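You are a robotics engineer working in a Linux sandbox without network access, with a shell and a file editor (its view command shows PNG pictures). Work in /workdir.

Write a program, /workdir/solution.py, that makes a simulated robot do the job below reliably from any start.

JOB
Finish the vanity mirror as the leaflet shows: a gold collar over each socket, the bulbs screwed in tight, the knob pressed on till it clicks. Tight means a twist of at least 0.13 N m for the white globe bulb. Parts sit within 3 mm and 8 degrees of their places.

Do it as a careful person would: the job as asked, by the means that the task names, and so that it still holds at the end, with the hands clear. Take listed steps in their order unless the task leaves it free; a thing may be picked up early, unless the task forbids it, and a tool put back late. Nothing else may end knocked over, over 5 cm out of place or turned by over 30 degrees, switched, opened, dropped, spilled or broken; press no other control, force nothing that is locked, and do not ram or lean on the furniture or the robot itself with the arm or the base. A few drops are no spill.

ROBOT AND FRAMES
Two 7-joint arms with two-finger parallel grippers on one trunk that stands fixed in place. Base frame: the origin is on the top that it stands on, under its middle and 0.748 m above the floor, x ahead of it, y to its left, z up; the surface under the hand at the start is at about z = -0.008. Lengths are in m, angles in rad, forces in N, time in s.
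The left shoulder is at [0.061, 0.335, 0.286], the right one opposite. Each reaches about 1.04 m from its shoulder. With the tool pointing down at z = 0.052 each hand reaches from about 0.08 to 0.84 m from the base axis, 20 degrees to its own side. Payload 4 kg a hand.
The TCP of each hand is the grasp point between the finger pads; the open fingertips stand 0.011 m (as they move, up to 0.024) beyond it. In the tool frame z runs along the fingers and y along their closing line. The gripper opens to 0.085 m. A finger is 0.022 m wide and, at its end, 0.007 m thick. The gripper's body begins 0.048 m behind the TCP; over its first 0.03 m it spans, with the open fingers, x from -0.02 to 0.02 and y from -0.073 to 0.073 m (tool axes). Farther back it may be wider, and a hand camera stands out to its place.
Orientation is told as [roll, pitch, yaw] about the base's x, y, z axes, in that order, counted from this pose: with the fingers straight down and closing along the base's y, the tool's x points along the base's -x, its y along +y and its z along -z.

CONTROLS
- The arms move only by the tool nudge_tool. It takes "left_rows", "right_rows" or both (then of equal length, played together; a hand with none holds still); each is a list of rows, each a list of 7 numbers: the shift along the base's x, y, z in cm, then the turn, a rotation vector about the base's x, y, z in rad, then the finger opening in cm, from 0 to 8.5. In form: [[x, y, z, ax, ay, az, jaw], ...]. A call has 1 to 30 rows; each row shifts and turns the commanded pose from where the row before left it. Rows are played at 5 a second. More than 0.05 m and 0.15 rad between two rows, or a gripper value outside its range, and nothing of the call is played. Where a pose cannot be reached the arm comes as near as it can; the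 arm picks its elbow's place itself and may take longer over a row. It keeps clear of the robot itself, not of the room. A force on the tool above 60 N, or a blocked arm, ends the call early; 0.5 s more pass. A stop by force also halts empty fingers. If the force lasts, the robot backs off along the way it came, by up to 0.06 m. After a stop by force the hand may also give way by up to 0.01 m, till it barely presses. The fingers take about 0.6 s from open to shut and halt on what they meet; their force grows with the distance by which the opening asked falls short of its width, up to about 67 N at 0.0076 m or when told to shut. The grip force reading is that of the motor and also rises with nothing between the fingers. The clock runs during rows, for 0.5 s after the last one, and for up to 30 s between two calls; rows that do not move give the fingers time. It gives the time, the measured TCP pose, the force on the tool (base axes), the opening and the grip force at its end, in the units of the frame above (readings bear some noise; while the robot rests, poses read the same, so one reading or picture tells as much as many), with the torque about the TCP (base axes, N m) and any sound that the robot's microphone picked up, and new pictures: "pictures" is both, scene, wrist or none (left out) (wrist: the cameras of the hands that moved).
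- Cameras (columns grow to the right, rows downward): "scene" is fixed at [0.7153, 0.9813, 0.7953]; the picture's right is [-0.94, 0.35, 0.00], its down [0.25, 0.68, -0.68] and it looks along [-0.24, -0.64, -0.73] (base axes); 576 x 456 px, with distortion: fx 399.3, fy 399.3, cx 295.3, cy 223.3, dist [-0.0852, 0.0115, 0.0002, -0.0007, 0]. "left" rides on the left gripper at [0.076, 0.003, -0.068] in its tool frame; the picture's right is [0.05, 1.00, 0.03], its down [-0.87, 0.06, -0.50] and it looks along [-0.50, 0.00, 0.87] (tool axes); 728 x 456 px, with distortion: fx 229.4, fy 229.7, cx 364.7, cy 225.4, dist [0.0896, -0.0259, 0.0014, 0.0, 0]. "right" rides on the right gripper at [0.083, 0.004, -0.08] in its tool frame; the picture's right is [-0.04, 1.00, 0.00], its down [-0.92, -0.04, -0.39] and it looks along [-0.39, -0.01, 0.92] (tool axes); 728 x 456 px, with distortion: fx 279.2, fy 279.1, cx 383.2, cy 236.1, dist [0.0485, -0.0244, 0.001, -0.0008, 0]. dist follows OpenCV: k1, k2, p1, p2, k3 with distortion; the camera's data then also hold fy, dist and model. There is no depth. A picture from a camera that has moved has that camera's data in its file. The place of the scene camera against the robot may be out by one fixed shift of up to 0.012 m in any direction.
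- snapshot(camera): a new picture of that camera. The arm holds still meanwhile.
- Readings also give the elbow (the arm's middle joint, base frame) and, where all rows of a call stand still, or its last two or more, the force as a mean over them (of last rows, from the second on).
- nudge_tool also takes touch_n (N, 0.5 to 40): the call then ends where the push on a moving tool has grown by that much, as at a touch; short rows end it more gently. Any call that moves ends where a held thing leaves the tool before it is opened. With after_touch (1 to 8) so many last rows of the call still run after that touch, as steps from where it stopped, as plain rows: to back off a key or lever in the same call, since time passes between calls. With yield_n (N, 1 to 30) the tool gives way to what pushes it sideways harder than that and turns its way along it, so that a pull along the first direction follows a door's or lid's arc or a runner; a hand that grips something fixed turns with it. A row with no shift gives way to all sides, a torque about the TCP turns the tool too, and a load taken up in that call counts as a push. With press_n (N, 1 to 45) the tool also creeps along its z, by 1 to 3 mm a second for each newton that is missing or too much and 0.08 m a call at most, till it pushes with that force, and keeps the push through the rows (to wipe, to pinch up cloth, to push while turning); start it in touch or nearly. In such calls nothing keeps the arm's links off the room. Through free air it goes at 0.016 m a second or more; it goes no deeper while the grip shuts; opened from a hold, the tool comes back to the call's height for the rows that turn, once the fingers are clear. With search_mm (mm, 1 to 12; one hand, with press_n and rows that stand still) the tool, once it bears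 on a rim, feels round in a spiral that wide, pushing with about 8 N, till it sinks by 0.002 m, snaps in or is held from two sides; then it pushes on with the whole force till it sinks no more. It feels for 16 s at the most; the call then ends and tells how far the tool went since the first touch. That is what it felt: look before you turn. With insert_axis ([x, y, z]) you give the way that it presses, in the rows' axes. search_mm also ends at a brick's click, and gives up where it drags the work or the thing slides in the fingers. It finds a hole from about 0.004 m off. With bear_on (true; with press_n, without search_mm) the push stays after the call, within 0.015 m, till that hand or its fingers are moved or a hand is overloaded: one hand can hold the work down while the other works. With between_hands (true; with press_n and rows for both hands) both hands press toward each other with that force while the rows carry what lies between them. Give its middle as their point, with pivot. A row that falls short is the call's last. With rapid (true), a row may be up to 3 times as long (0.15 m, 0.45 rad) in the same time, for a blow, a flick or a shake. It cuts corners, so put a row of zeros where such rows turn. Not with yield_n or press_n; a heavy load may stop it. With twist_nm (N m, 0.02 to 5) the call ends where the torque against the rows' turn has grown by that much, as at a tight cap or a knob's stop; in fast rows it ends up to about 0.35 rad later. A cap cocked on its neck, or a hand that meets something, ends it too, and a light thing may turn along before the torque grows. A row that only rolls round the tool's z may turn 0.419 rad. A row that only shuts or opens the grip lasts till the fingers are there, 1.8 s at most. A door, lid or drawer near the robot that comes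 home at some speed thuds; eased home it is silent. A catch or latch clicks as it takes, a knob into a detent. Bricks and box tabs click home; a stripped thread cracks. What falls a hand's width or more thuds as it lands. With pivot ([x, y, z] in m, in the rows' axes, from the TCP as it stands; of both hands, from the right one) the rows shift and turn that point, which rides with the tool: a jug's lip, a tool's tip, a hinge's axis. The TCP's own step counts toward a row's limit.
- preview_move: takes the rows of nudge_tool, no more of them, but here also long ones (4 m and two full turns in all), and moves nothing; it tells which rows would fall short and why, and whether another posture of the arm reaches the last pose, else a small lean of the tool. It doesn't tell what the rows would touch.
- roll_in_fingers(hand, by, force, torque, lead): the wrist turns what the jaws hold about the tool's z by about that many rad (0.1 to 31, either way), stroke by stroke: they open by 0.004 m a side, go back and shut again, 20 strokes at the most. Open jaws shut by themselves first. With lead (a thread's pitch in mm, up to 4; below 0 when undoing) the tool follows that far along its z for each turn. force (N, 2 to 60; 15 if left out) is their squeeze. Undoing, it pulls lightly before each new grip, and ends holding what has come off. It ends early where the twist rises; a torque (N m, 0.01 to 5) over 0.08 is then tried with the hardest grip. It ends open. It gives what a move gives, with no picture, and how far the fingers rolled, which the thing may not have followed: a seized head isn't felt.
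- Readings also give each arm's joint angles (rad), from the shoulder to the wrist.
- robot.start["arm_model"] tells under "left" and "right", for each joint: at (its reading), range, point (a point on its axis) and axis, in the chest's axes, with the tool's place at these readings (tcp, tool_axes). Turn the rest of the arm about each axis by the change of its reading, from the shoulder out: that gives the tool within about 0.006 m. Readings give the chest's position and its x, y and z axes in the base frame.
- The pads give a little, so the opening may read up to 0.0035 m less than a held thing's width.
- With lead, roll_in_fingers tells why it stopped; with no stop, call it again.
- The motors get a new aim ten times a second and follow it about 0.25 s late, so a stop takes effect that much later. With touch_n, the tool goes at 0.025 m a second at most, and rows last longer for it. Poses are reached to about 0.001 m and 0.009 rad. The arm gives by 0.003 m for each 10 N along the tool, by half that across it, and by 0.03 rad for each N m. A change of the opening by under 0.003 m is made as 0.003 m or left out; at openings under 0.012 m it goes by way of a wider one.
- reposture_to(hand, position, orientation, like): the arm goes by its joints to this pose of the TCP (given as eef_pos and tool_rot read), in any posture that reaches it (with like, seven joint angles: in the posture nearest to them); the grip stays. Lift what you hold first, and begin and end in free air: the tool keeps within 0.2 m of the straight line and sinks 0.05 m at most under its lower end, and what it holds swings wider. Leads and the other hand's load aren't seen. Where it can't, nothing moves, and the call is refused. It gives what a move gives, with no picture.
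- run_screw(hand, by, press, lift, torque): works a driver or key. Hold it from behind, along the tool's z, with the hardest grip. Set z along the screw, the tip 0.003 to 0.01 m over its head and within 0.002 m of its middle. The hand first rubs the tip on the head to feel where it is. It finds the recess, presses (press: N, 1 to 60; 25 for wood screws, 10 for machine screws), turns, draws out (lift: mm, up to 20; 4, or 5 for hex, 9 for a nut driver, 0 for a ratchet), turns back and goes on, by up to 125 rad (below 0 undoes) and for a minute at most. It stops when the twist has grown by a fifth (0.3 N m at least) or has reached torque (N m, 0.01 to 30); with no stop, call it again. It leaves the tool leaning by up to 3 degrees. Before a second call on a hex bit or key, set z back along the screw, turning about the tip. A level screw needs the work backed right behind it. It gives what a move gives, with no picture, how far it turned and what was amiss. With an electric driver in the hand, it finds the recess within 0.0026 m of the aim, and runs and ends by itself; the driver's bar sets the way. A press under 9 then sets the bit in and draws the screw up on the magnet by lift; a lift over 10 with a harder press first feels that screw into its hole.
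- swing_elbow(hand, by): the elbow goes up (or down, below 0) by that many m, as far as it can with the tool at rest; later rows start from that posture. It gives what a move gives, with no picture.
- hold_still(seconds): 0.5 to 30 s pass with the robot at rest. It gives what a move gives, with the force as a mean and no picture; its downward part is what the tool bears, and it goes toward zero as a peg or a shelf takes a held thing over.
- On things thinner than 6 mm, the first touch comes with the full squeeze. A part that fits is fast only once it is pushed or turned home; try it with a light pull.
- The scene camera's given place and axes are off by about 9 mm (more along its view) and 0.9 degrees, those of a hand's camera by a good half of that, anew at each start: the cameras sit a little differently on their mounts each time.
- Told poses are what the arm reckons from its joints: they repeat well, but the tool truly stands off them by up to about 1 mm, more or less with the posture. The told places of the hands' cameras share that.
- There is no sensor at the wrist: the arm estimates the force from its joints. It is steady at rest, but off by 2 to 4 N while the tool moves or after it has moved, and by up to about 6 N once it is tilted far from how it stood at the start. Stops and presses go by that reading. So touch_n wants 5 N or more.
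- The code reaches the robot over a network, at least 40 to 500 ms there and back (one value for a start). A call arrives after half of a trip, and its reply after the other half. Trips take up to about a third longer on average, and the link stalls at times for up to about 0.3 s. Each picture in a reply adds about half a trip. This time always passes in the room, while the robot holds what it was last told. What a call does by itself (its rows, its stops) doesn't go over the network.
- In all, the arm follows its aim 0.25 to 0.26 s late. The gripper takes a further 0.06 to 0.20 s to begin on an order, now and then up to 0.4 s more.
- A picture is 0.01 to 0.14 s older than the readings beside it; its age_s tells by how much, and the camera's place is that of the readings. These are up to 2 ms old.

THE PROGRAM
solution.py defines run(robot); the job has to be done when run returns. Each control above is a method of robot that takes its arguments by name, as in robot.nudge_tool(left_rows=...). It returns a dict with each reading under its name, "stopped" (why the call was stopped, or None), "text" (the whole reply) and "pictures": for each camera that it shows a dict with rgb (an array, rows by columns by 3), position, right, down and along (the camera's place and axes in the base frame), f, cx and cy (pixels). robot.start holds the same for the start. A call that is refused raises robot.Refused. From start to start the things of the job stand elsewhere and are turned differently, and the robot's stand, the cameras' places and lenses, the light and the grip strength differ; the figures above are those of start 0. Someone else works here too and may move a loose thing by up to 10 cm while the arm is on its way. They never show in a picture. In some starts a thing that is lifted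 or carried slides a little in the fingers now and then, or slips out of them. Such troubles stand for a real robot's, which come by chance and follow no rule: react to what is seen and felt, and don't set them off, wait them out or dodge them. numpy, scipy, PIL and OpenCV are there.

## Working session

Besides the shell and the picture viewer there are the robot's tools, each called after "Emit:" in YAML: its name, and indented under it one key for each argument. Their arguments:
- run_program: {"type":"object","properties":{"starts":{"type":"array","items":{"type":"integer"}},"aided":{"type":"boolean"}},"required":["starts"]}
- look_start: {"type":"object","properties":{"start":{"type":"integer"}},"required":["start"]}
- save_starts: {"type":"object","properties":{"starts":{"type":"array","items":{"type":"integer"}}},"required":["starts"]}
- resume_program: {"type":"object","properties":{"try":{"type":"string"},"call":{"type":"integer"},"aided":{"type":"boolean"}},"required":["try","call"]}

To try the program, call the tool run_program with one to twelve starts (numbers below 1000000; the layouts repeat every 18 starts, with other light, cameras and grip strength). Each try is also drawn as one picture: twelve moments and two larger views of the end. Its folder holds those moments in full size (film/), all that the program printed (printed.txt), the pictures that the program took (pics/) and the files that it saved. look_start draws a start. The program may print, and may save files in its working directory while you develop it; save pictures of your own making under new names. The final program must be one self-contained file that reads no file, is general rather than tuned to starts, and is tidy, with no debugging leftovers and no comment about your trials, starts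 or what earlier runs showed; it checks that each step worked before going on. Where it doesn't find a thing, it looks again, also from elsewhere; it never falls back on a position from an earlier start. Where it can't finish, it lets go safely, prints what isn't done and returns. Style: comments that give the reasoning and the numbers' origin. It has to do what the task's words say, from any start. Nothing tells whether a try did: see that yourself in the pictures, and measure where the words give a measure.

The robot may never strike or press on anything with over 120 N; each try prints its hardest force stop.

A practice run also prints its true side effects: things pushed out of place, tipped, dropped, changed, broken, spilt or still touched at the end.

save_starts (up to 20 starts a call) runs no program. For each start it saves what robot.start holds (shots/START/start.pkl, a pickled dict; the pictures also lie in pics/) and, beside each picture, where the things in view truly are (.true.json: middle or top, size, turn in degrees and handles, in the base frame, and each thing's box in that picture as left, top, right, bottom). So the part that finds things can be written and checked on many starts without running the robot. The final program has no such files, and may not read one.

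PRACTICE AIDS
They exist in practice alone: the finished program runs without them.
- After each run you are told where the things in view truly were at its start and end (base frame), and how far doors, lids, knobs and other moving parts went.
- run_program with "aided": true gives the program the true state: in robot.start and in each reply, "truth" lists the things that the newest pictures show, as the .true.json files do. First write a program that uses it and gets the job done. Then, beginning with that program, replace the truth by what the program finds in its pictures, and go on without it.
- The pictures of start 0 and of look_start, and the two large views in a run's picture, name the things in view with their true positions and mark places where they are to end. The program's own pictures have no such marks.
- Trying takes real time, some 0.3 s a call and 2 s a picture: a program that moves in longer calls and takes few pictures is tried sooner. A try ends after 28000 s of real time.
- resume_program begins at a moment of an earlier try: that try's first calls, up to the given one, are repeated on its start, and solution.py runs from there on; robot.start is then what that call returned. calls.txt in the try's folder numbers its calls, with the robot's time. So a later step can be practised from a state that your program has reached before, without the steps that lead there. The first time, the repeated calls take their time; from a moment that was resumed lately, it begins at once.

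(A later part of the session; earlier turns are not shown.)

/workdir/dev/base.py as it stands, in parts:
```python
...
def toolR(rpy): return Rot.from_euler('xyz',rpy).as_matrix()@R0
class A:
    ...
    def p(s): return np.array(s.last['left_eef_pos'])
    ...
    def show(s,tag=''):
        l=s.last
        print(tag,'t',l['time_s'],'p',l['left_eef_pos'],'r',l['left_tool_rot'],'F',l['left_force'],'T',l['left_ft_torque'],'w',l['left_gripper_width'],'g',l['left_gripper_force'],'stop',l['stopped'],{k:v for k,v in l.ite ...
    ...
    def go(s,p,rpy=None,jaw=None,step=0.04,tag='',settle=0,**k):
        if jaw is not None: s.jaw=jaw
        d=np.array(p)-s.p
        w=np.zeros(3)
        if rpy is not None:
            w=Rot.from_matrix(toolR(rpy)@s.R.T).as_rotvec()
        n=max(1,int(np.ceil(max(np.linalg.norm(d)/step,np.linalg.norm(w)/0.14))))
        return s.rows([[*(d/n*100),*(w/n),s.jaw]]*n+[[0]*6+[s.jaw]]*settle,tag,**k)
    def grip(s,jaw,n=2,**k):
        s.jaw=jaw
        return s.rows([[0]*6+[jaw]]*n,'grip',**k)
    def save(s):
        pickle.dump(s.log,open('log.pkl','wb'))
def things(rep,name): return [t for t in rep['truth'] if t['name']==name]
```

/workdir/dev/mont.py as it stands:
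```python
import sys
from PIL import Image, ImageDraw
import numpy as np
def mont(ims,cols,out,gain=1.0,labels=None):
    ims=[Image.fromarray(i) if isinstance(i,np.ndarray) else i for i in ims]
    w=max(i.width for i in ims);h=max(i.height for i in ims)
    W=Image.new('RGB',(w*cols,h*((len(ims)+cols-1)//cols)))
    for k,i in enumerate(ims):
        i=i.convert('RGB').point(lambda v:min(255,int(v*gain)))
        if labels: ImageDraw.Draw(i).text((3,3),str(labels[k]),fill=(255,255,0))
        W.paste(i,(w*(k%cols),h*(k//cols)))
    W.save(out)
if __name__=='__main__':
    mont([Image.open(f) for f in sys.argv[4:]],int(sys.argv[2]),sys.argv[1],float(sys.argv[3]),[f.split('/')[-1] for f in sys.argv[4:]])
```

View /workdir/v/a.png

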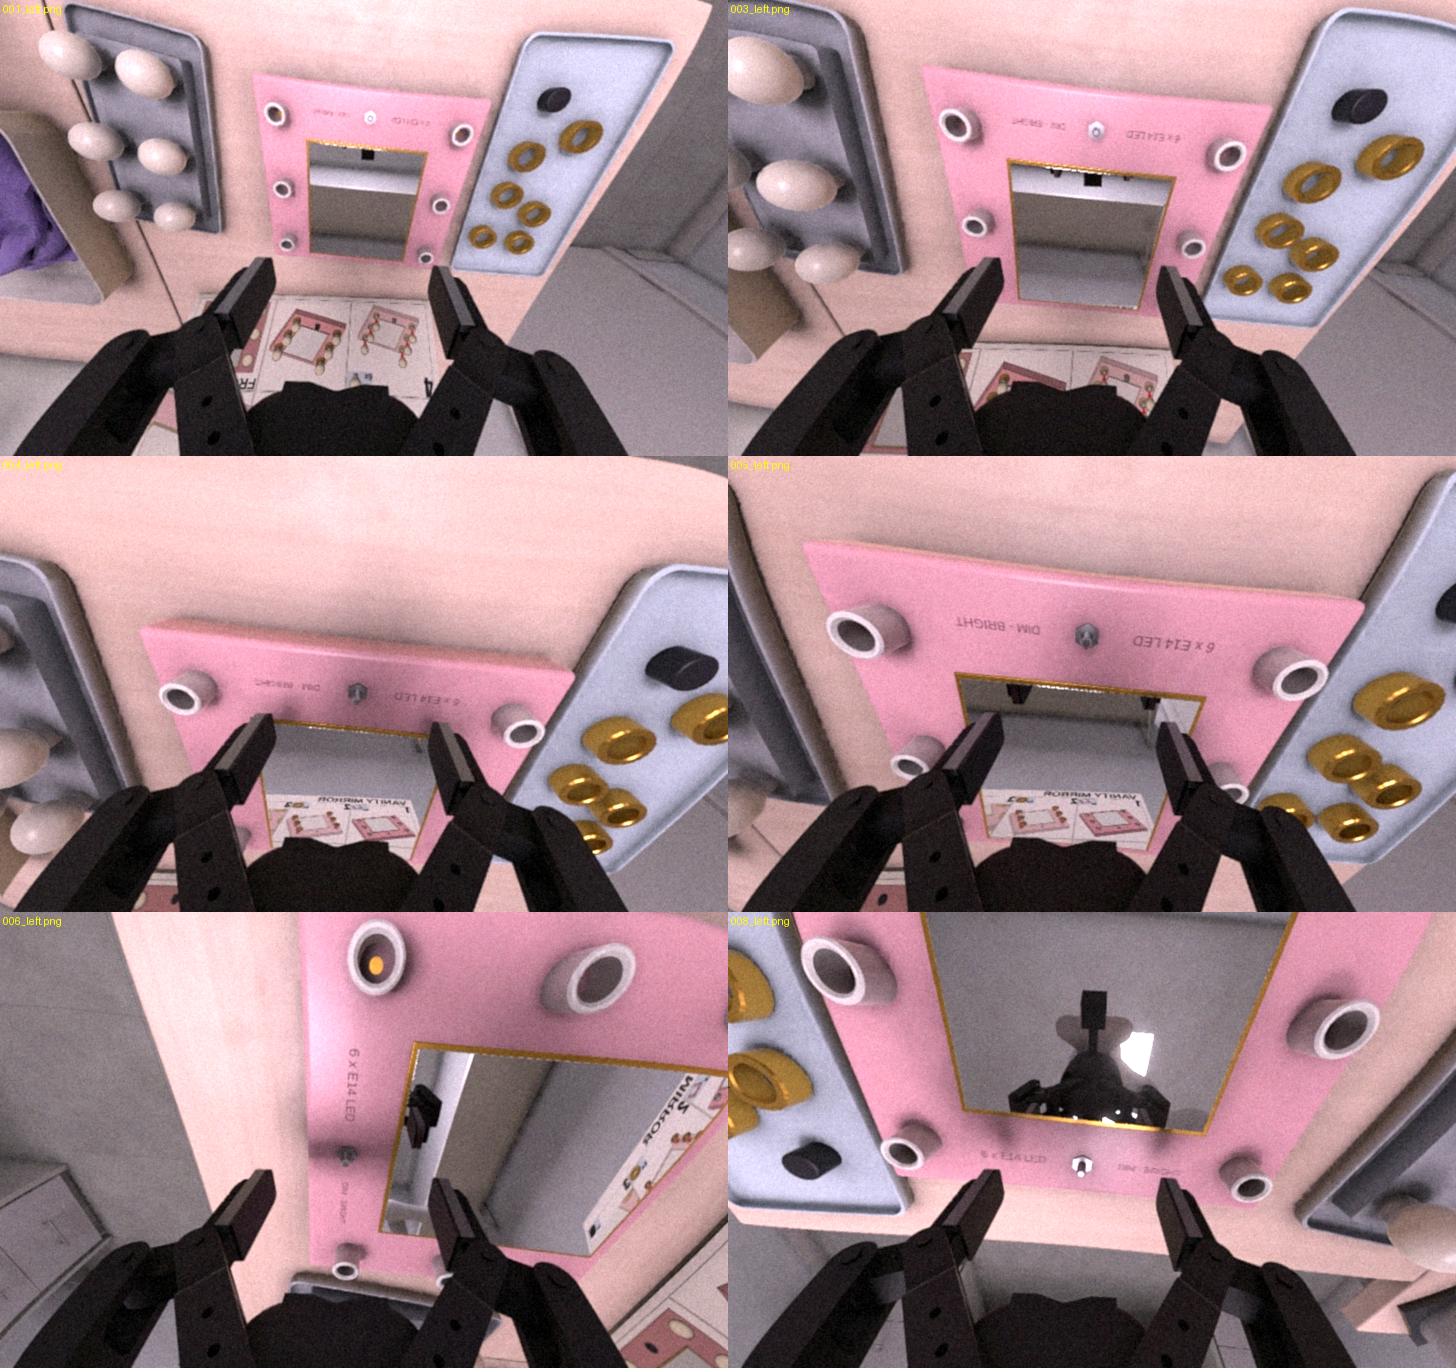

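View /workdir/v/b.png

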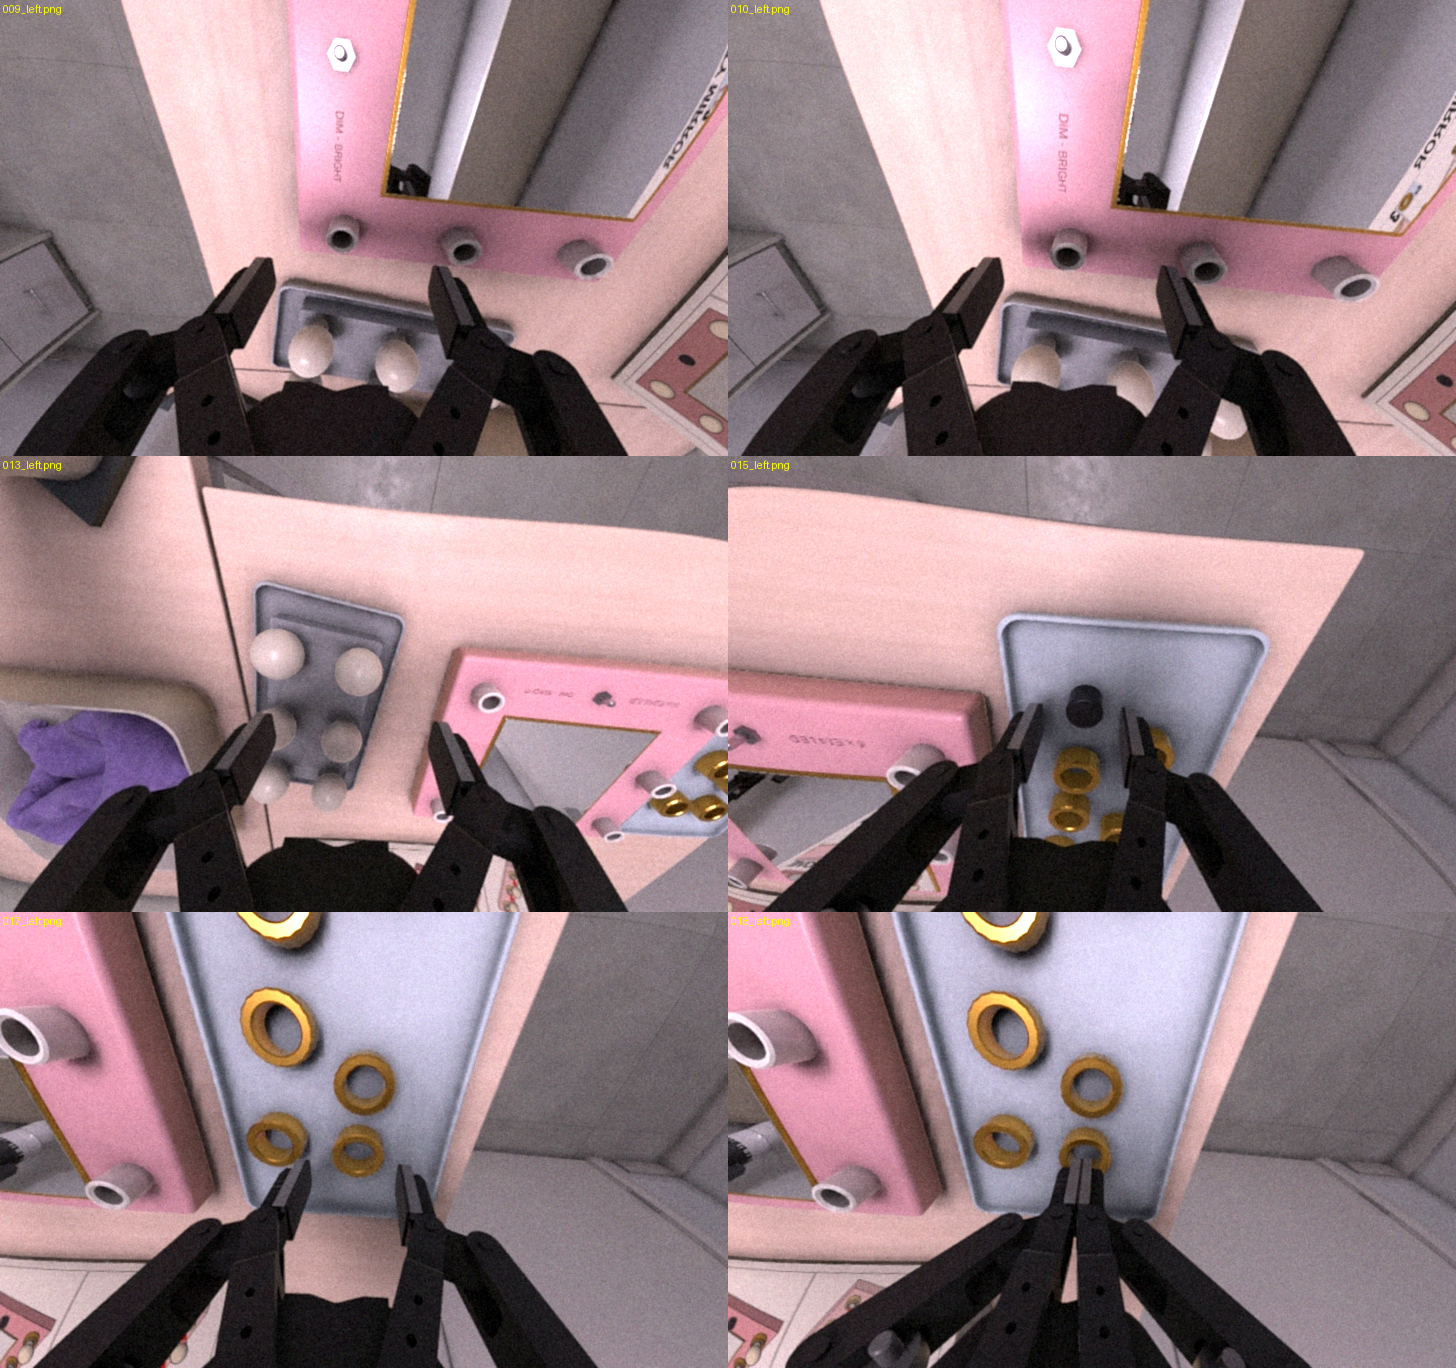

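```bash
cd /workdir; python3 -c "
import sys; sys.path.insert(0,'dev')
from mont import *
P='runs/003_start0/pics/'
def c(n,x,y,r=32,g=1.5): return Image.open(P+n+'_left.png').crop((x-r,y-r,x+r,y+r)).resize((384,384),Image.BICUBIC).point(lambda v:min(255,int(v*g)))
mont([c('010',336,48,24,1.0),c('008',353,254,24,1.2),c('005',358,180,24,2),c('013',603,243,24,2),c('015',357,250,32,4),c('004',682,212,44,3.5),c('008',83,250,36,3.5),c('003',632,106,36,3.5),c('017',278,114,48,1.5),c('017',364,172,40,2),c('006',377,46,44,1.5),c('004',618,285,44,2)],4,'v/a.png')
import pickle
L=pickle.load(open('runs/003_start0/log.pkl','rb'))
for t,r in L:
    for x in r.get('truth',[]):
        if 'leaflet' in x['name']: print(x); break
"
```

```text
{'name': 'vanity mirror leaflet', 'centre': [0.719, 0.17, 0.126], 'size': [0.424, 0.194, 0.268], 'yaw': -132.0, 'tilt': 0, 'foot_top_z': [-0.008, 0.26]}
{'name': 'vanity mirror leaflet', 'centre': [0.719, 0.17, 0.126], 'size': [0.424, 0.194, 0.268], 'yaw': -132.0, 'tilt': 0, 'foot_top_z': [-0.008, 0.26]}
```

View /workdir/v/a.png

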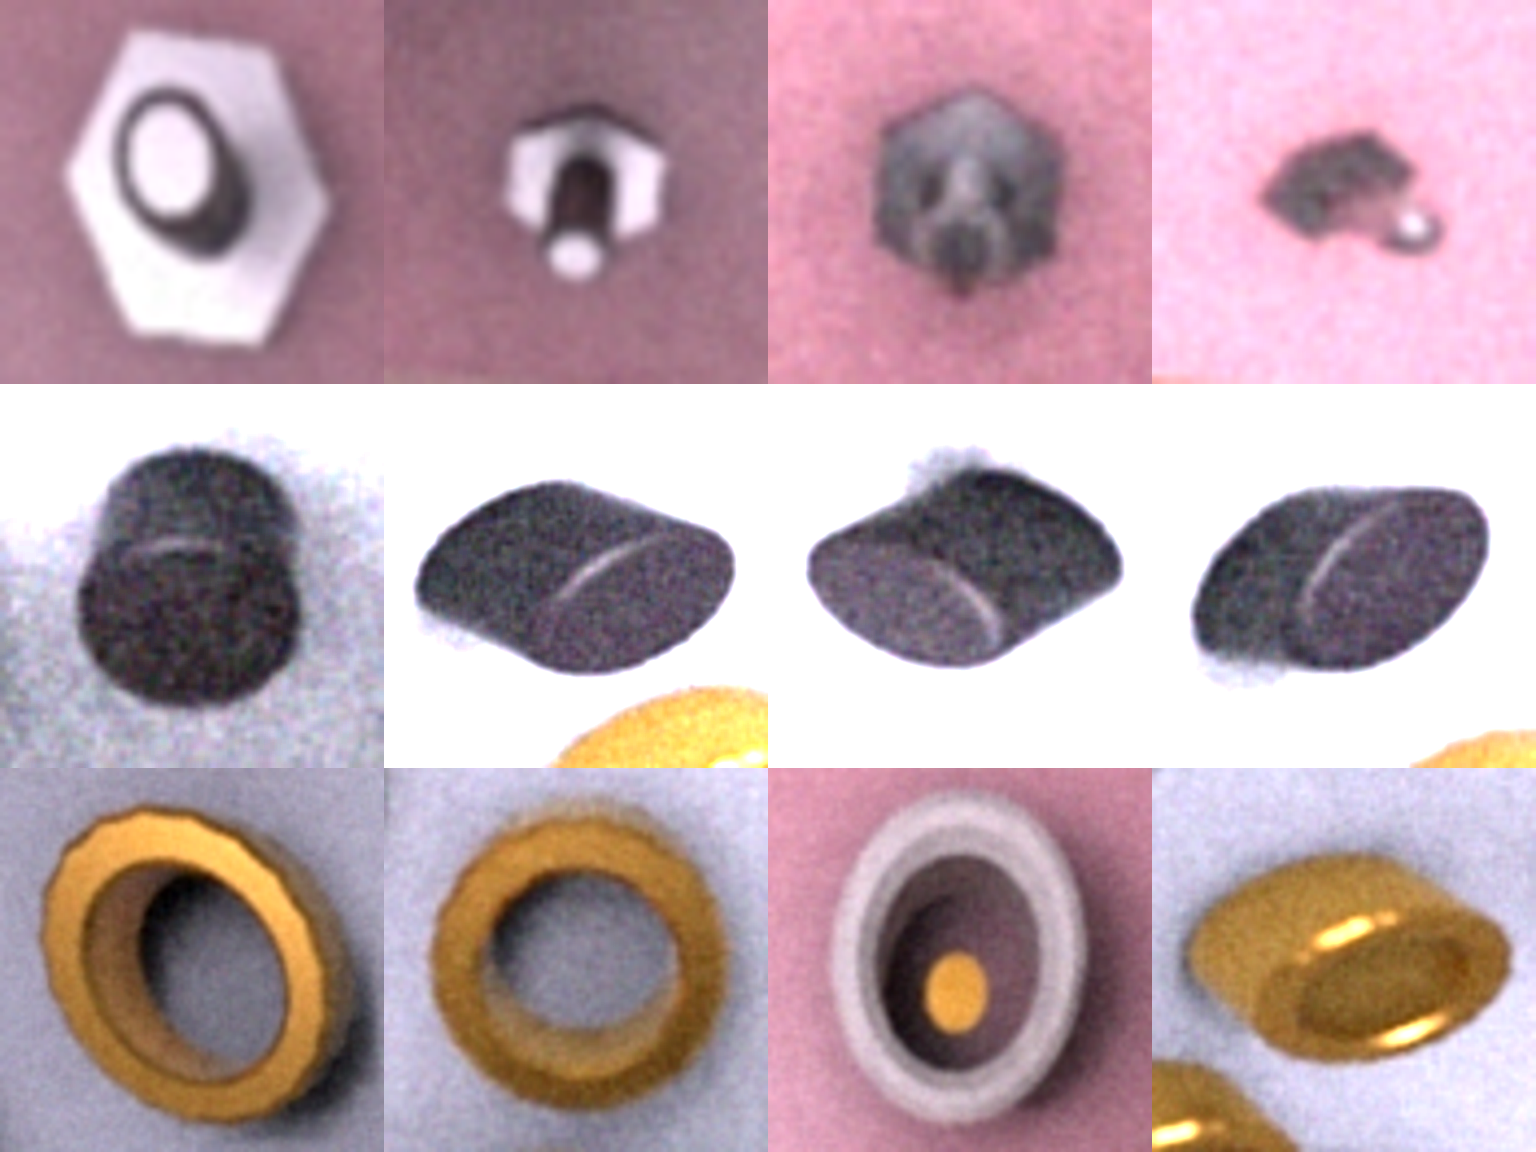

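Emit:
save_starts:
  starts: [18,19,20,21,22,23,24,25,26,27,28,29,30,31,32,33,34,35]

```text
shots/18: start.pkl, pics/000_scene.true.json, pics/000_right.true.json, pics/000_left.true.json
shots/19: start.pkl, pics/000_scene.true.json, pics/000_right.true.json, pics/000_left.true.json
shots/20: start.pkl, pics/000_scene.true.json, pics/000_right.true.json, pics/000_left.true.json
shots/21: start.pkl, pics/000_scene.true.json, pics/000_right.true.json, pics/000_left.true.json
shots/22: start.pkl, pics/000_scene.true.json, pics/000_right.true.json, pics/000_left.true.json
shots/23: start.pkl, pics/000_scene.true.json, pics/000_right.true.json, pics/000_left.true.json
shots/24: start.pkl, pics/000_scene.true.json, pics/000_right.true.json, pics/000_left.true.json
shots/25: start.pkl, pics/000_scene.true.json, pics/000_right.true.json, pics/000_left.true.json
shots/26: start.pkl, pics/000_scene.true.json, pics/000_right.true.json, pics/000_left.true.json
shots/27: start.pkl, pics/000_scene.true.json, pics/000_right.true.json, pics/000_left.true.json
shots/28: start.pkl, pics/000_scene.true.json, pics/000_right.true.json, pics/000_left.true.json
shots/29: start.pkl, pics/000_scene.true.json, pics/000_right.true.json, pics/000_left.true.json
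shots/30: start.pkl, pics/000_scene.true.json, pics/000_right.true.json, pics/000_left.true.json
shots/31: start.pkl, pics/000_scene.true.json, pics/000_right.true.json, pics/000_left.true.json
shots/32: start.pkl, pics/000_scene.true.json, pics/000_right.true.json, pics/000_left.true.json
shots/33: start.pkl, pics/000_scene.true.json, pics/000_right.true.json, pics/000_left.true.json
shots/34: start.pkl, pics/000_scene.true.json, pics/000_right.true.json, pics/000_left.true.json
shots/35: start.pkl, pics/000_scene.true.json, pics/000_right.true.json, pics/000_left.true.json
```

```bash
cd /workdir; python3 -c "
import json,pickle,numpy as np
for i in list(range(36)):
    t={}
    for c in ['scene','left','right']:
        for x in json.load(open(f'shots/{i}/pics/000_{c}.true.json'))['things']: t[(x['name'],tuple(x['centre']))]=x
    t=list(t.values())
    C=np.array([x['centre'][:2] for x in t if x['name']=='gold bulb collar'])
    K=np.array([x['centre'][:2] for x in t if 'knob' in x['name']])
    B=np.array([x['centre'][:2] for x in t if 'globe' in x['name']])
    M=[x for x in t if x['name']=='pink vanity mirror'][0]
    sh=np.array([.06,.33])
    A=np.vstack([C,K]); D=np.linalg.norm(A[:,None]-A,axis=2)+np.eye(len(A))
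    print(i,M['centre'],M['size'][0],M['yaw'],'reach',np.round(np.sort(np.linalg.norm(C-sh,axis=1))[-3:],3),'knob %.3f'%np.linalg.norm(K-sh),'bulb %.3f'%np.linalg.norm(B-sh,axis=1).min(),'gap %.3f'%D.min(),[(x['centre'],x['size'],x['yaw']) for x in t if 'leaflet' in x['name']])
"
cat > dev/cam.py <<'EOF'
import numpy as np, cv2
def proj(p,X):
    d=np.asarray(X)-p['position']
    z=d@p['along']; x=d@p['right']/z; y=d@p['down']/z
    k1,k2,p1,p2,k3=p['dist']; r=x*x+y*y; g=1+r*(k1+r*(k2+r*k3))
    return np.stack([p['cx']+p['f']*(x*g+2*p1*x*y+p2*(r+2*x*x)),p['cy']+p['fy']*(y*g+p1*(r+2*y*y)+2*p2*x*y)],-1)
def rect(p,c,ex,ey,z,half,res):
    u=np.arange(-half,half,res); U,V=np.meshgrid(u,-u)
    X=np.array([c[0],c[1],z])+U[...,None]*ex+V[...,None]*ey
    m=proj(p,X).astype(np.float32)
    return cv2.remap(p['rgb'],m[...,0],m[...,1],cv2.INTER_CUBIC)
EOF
python3 -c "
import sys; sys.path.insert(0,'dev')
from mont import *; from cam import *
import pickle
L=pickle.load(open('runs/003_start0/log.pkl','rb'))
P=[r['pictures']['left'] for t,r in L if 'left' in r.get('pictures',{})]
th=np.radians(-136); ex=np.array([np.cos(th),np.sin(th),0]); ey=np.array([-np.sin(th),np.cos(th),0])
ims=[]
for i,z in [(1,.0375),(3,.0375),(1,.0205),(5,.0205)]:
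    im=rect(P[i],[.544,.443],ex,ey,z,.15,.0004); im=np.clip(im*1.6,0,255).astype(np.uint8)
    im[::25,::3]=0; im[::3,::25]=0
    ims.append(im)
mont(ims,2,'v/a.png')
"
```

```text
0 [0.544, 0.443, 0.015] 0.255 -136.0 reach [0.69  0.716 0.735] knob 0.637 bulb 0.204 gap 0.048 []
1 [0.489, 0.549, 0.012] 0.252 -126.0 reach [0.729 0.738 0.768] knob 0.693 bulb 0.191 gap 0.051 []
2 [0.538, 0.468, 0.022] 0.263 -133.0 reach [0.682 0.71  0.735] knob 0.630 bulb 0.181 gap 0.057 []
3 [0.573, 0.483, 0.015] 0.243 -125.0 reach [0.72  0.722 0.764] knob 0.632 bulb 0.285 gap 0.051 []
4 [0.494, 0.484, 0.015] 0.27 -40.0 reach [0.685 0.7   0.723] knob 0.647 bulb 0.240 gap 0.052 []
5 [0.596, 0.449, 0.014] 0.256 -136.0 reach [0.737 0.769 0.782] knob 0.696 bulb 0.278 gap 0.053 []
6 [0.52, 0.417, 0.016] 0.266 -132.0 reach [0.702 0.705 0.742] knob 0.634 bulb 0.214 gap 0.051 []
7 [0.547, 0.488, 0.012] 0.244 -124.0 reach [0.69  0.706 0.751] knob 0.640 bulb 0.278 gap 0.042 []
8 [0.562, 0.433, 0.018] 0.266 -136.0 reach [0.69  0.722 0.741] knob 0.639 bulb 0.215 gap 0.049 []
9 [0.572, 0.443, 0.023] 0.276 143.0 reach [0.719 0.732 0.771] knob 0.639 bulb 0.240 gap 0.054 []
10 [0.49, 0.477, 0.014] 0.266 -123.0 reach [0.719 0.743 0.764] knob 0.673 bulb 0.270 gap 0.052 []
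11 [0.554, 0.426, 0.02] 0.241 -132.0 reach [0.655 0.686 0.712] knob 0.603 bulb 0.217 gap 0.042 []
12 [0.457, 0.527, 0.018] 0.246 -124.0 reach [0.7   0.709 0.752] knob 0.647 bulb 0.214 gap 0.048 []
13 [0.527, 0.448, 0.019] 0.253 -125.0 reach [0.677 0.702 0.743] knob 0.625 bulb 0.186 gap 0.042 []
14 [0.558, 0.442, 0.014] 0.249 -131.0 reach [0.694 0.694 0.728] knob 0.622 bulb 0.270 gap 0.054 []
15 [0.53, 0.463, 0.018] 0.263 -131.0 reach [0.666 0.693 0.706] knob 0.621 bulb 0.193 gap 0.053 []
16 [0.552, 0.439, 0.014] 0.246 -136.0 reach [0.712 0.719 0.744] knob 0.635 bulb 0.260 gap 0.048 []
17 [0.535, 0.457, 0.013] 0.244 -126.0 reach [0.717 0.717 0.745] knob 0.652 bulb 0.241 gap 0.046 []
18 [0.544, 0.443, 0.015] 0.255 -136.0 reach [0.69  0.716 0.735] knob 0.637 bulb 0.204 gap 0.048 []
19 [0.489, 0.549, 0.012] 0.252 -126.0 reach [0.729 0.738 0.768] knob 0.693 bulb 0.191 gap 0.051 []
20 [0.538, 0.468, 0.022] 0.263 -133.0 reach [0.682 0.71  0.735] knob 0.630 bulb 0.181 gap 0.057 []
21 [0.573, 0.483, 0.015] 0.243 -125.0 reach [0.72  0.722 0.764] knob 0.632 bulb 0.285 gap 0.051 []
22 [0.494, 0.484, 0.015] 0.27 -40.0 reach [0.685 0.7   0.723] knob 0.647 bulb 0.240 gap 0.052 []
23 [0.596, 0.449, 0.014] 0.256 -136.0 reach [0.737 0.769 0.782] knob 0.696 bulb 0.278 gap 0.053 []
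24 [0.52, 0.417, 0.016] 0.266 -132.0 reach [0.702 0.705 0.742] knob 0.634 bulb 0.214 gap 0.052 []
25 [0.546, 0.488, 0.012] 0.244 -124.0 reach [0.69  0.706 0.752] knob 0.640 bulb 0.278 gap 0.042 []
26 [0.562, 0.433, 0.018] 0.266 -136.0 reach [0.69  0.722 0.741] knob 0.639 bulb 0.215 gap 0.049 []
27 [0.571, 0.443, 0.023] 0.276 143.0 reach [0.719 0.732 0.77 ] knob 0.638 bulb 0.240 gap 0.053 []
28 [0.49, 0.477, 0.014] 0.266 -123.0 reach [0.719 0.743 0.764] knob 0.673 bulb 0.270 gap 0.052 []
29 [0.554, 0.426, 0.02] 0.241 -132.0 reach [0.655 0.686 0.712] knob 0.603 bulb 0.217 gap 0.042 []
30 [0.457, 0.527, 0.018] 0.246 -124.0 reach [0.699 0.709 0.752] knob 0.646 bulb 0.214 gap 0.049 []
31 [0.527, 0.448, 0.019] 0.253 -125.0 reach [0.678 0.702 0.743] knob 0.625 bulb 0.186 gap 0.042 []
32 [0.558, 0.442, 0.014] 0.249 -131.0 reach [0.694 0.694 0.728] knob 0.622 bulb 0.270 gap 0.054 []
33 [0.53, 0.463, 0.018] 0.263 -131.0 reach [0.666 0.693 0.706] knob 0.621 bulb 0.193 gap 0.053 []
34 [0.552, 0.439, 0.014] 0.246 -136.0 reach [0.712 0.719 0.744] knob 0.635 bulb 0.260 gap 0.048 []
35 [0.535, 0.457, 0.013] 0.244 -126.0 reach [0.717 0.717 0.745] knob 0.652 bulb 0.241 gap 0.046 []
```

View /workdir/v/a.png

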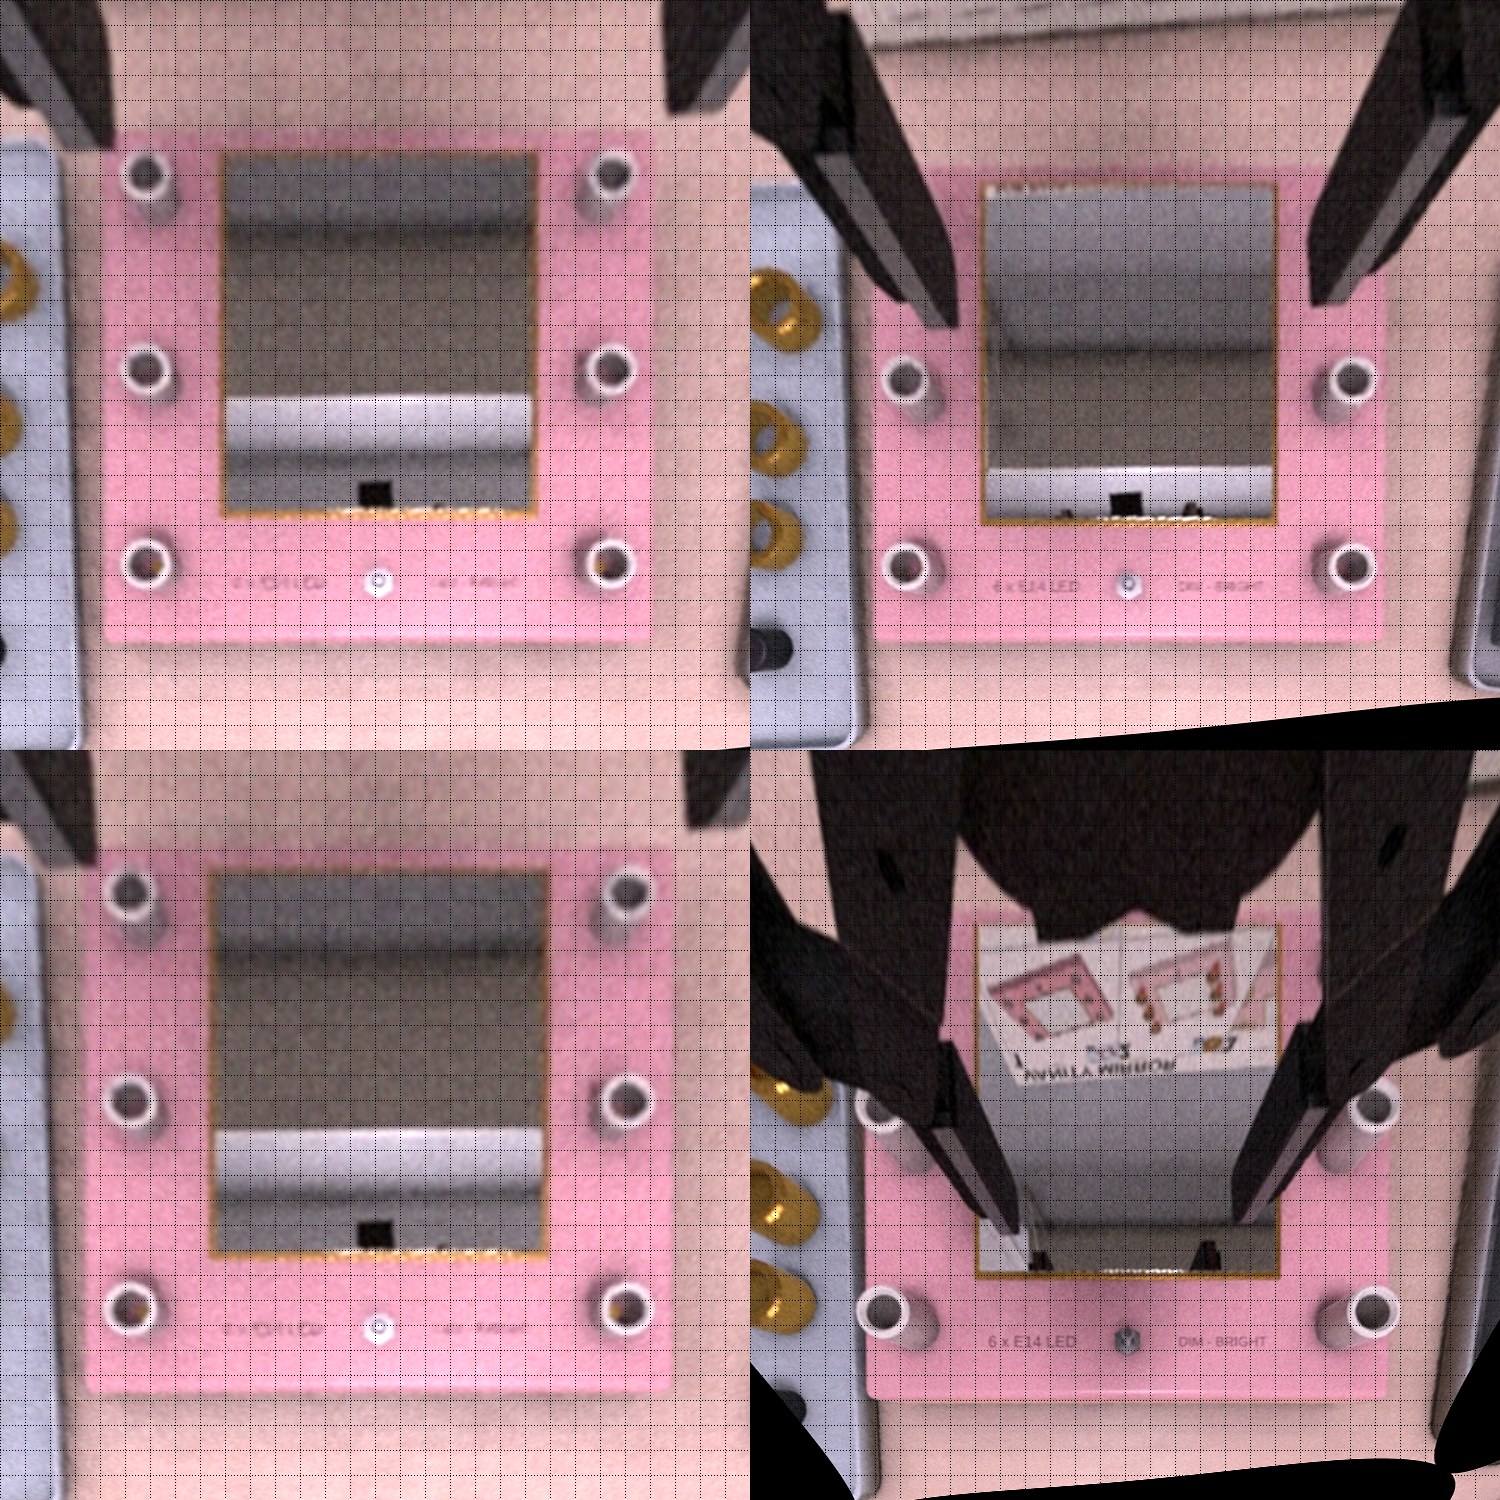

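```bash
cd /workdir; cat > dev/e2.py <<'EOF'
def rpy(yaw,pitch=0,roll=0): return [roll,pitch,yaw]
def run(robot):
    a=A(robot)
    try:
        st=robot.start
        m=things(st,'pink vanity mirror')[0]
        c=np.array(m['centre']); top=m['foot_top_z'][1]
        y0=-0.75
        def view(yaw,h,pitch=0,roll=0,ahead=0.0,tag='cal'):
            R=toolR(rpy(yaw,pitch,roll))
            # line of sight 12 deg from tool z
            d=R@np.array([-np.sin(0.2),0,np.cos(0.2)])
            cam=np.array([c[0],c[1],top])-d*h
            a.go(cam-R@np.array([.079,0,-.078]),rpy(yaw,pitch,roll),pictures='wrist',settle=2,tag=tag); a.show(tag); print(a.last['left_joint angles'])
        view(y0,0.36,tag='over')
        view(y0+1.5,0.21)
        view(y0,0.21)
        view(y0-1.57,0.21)
        view(y0-3.14,0.21)
        view(y0-3.14,0.21,0.45)
        view(y0-1.57,0.21,0.45)
        view(y0,0.21,0.45)
        view(y0,0.23,-0.25)
        for name,dz,op in [('black dimmer knob',0.027,3.6),('gold bulb collar',0.026,4.4),('white globe bulb',0.049,5.2)]:
            L=things(st,name); t=min(L,key=lambda t:np.hypot(t['centre'][0]-.06,t['centre'][1]-.33)); k=t['centre']; z=t['foot_top_z'][0]+dz
            a.go([k[0],k[1],z+0.10],rpy(y0),pictures='wrist',jaw=8.5,settle=1,tag='high '+name); a.show()
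            t=min(things(a.last,name),key=lambda t:np.hypot(t['centre'][0]-k[0],t['centre'][1]-k[1])); print(k,t); k=t['centre']
            a.go([k[0],k[1],z+0.035],rpy(y0),pictures='wrist',jaw=op,settle=1,tag='hover '+name); a.show()
            t=min(things(a.last,name),key=lambda t:np.hypot(t['centre'][0]-k[0],t['centre'][1]-k[1])); print(k,t); k=t['centre']
            a.go([k[0],k[1],z],rpy(y0),touch_n=8); a.show('down')
            a.grip(t['size'][0]*100-0.4,3,pictures='wrist'); a.show('grip'); print(a.last['text'].split('\n')[0:1], t['size'])
            a.go([k[0],k[1],z+0.07],rpy(y0),pictures='wrist',settle=1,tag='held '+name); a.show('up')
            a.go([k[0],k[1],z],rpy(y0),touch_n=8); a.show('down')
            a.grip(op,3); a.show('open')
            a.go([k[0],k[1],0.15],rpy(y0)); a.show('up')
    finally:
        a.save()
EOF
cat dev/base.py dev/e2.py > solution.py
```

```text
(no output)
```

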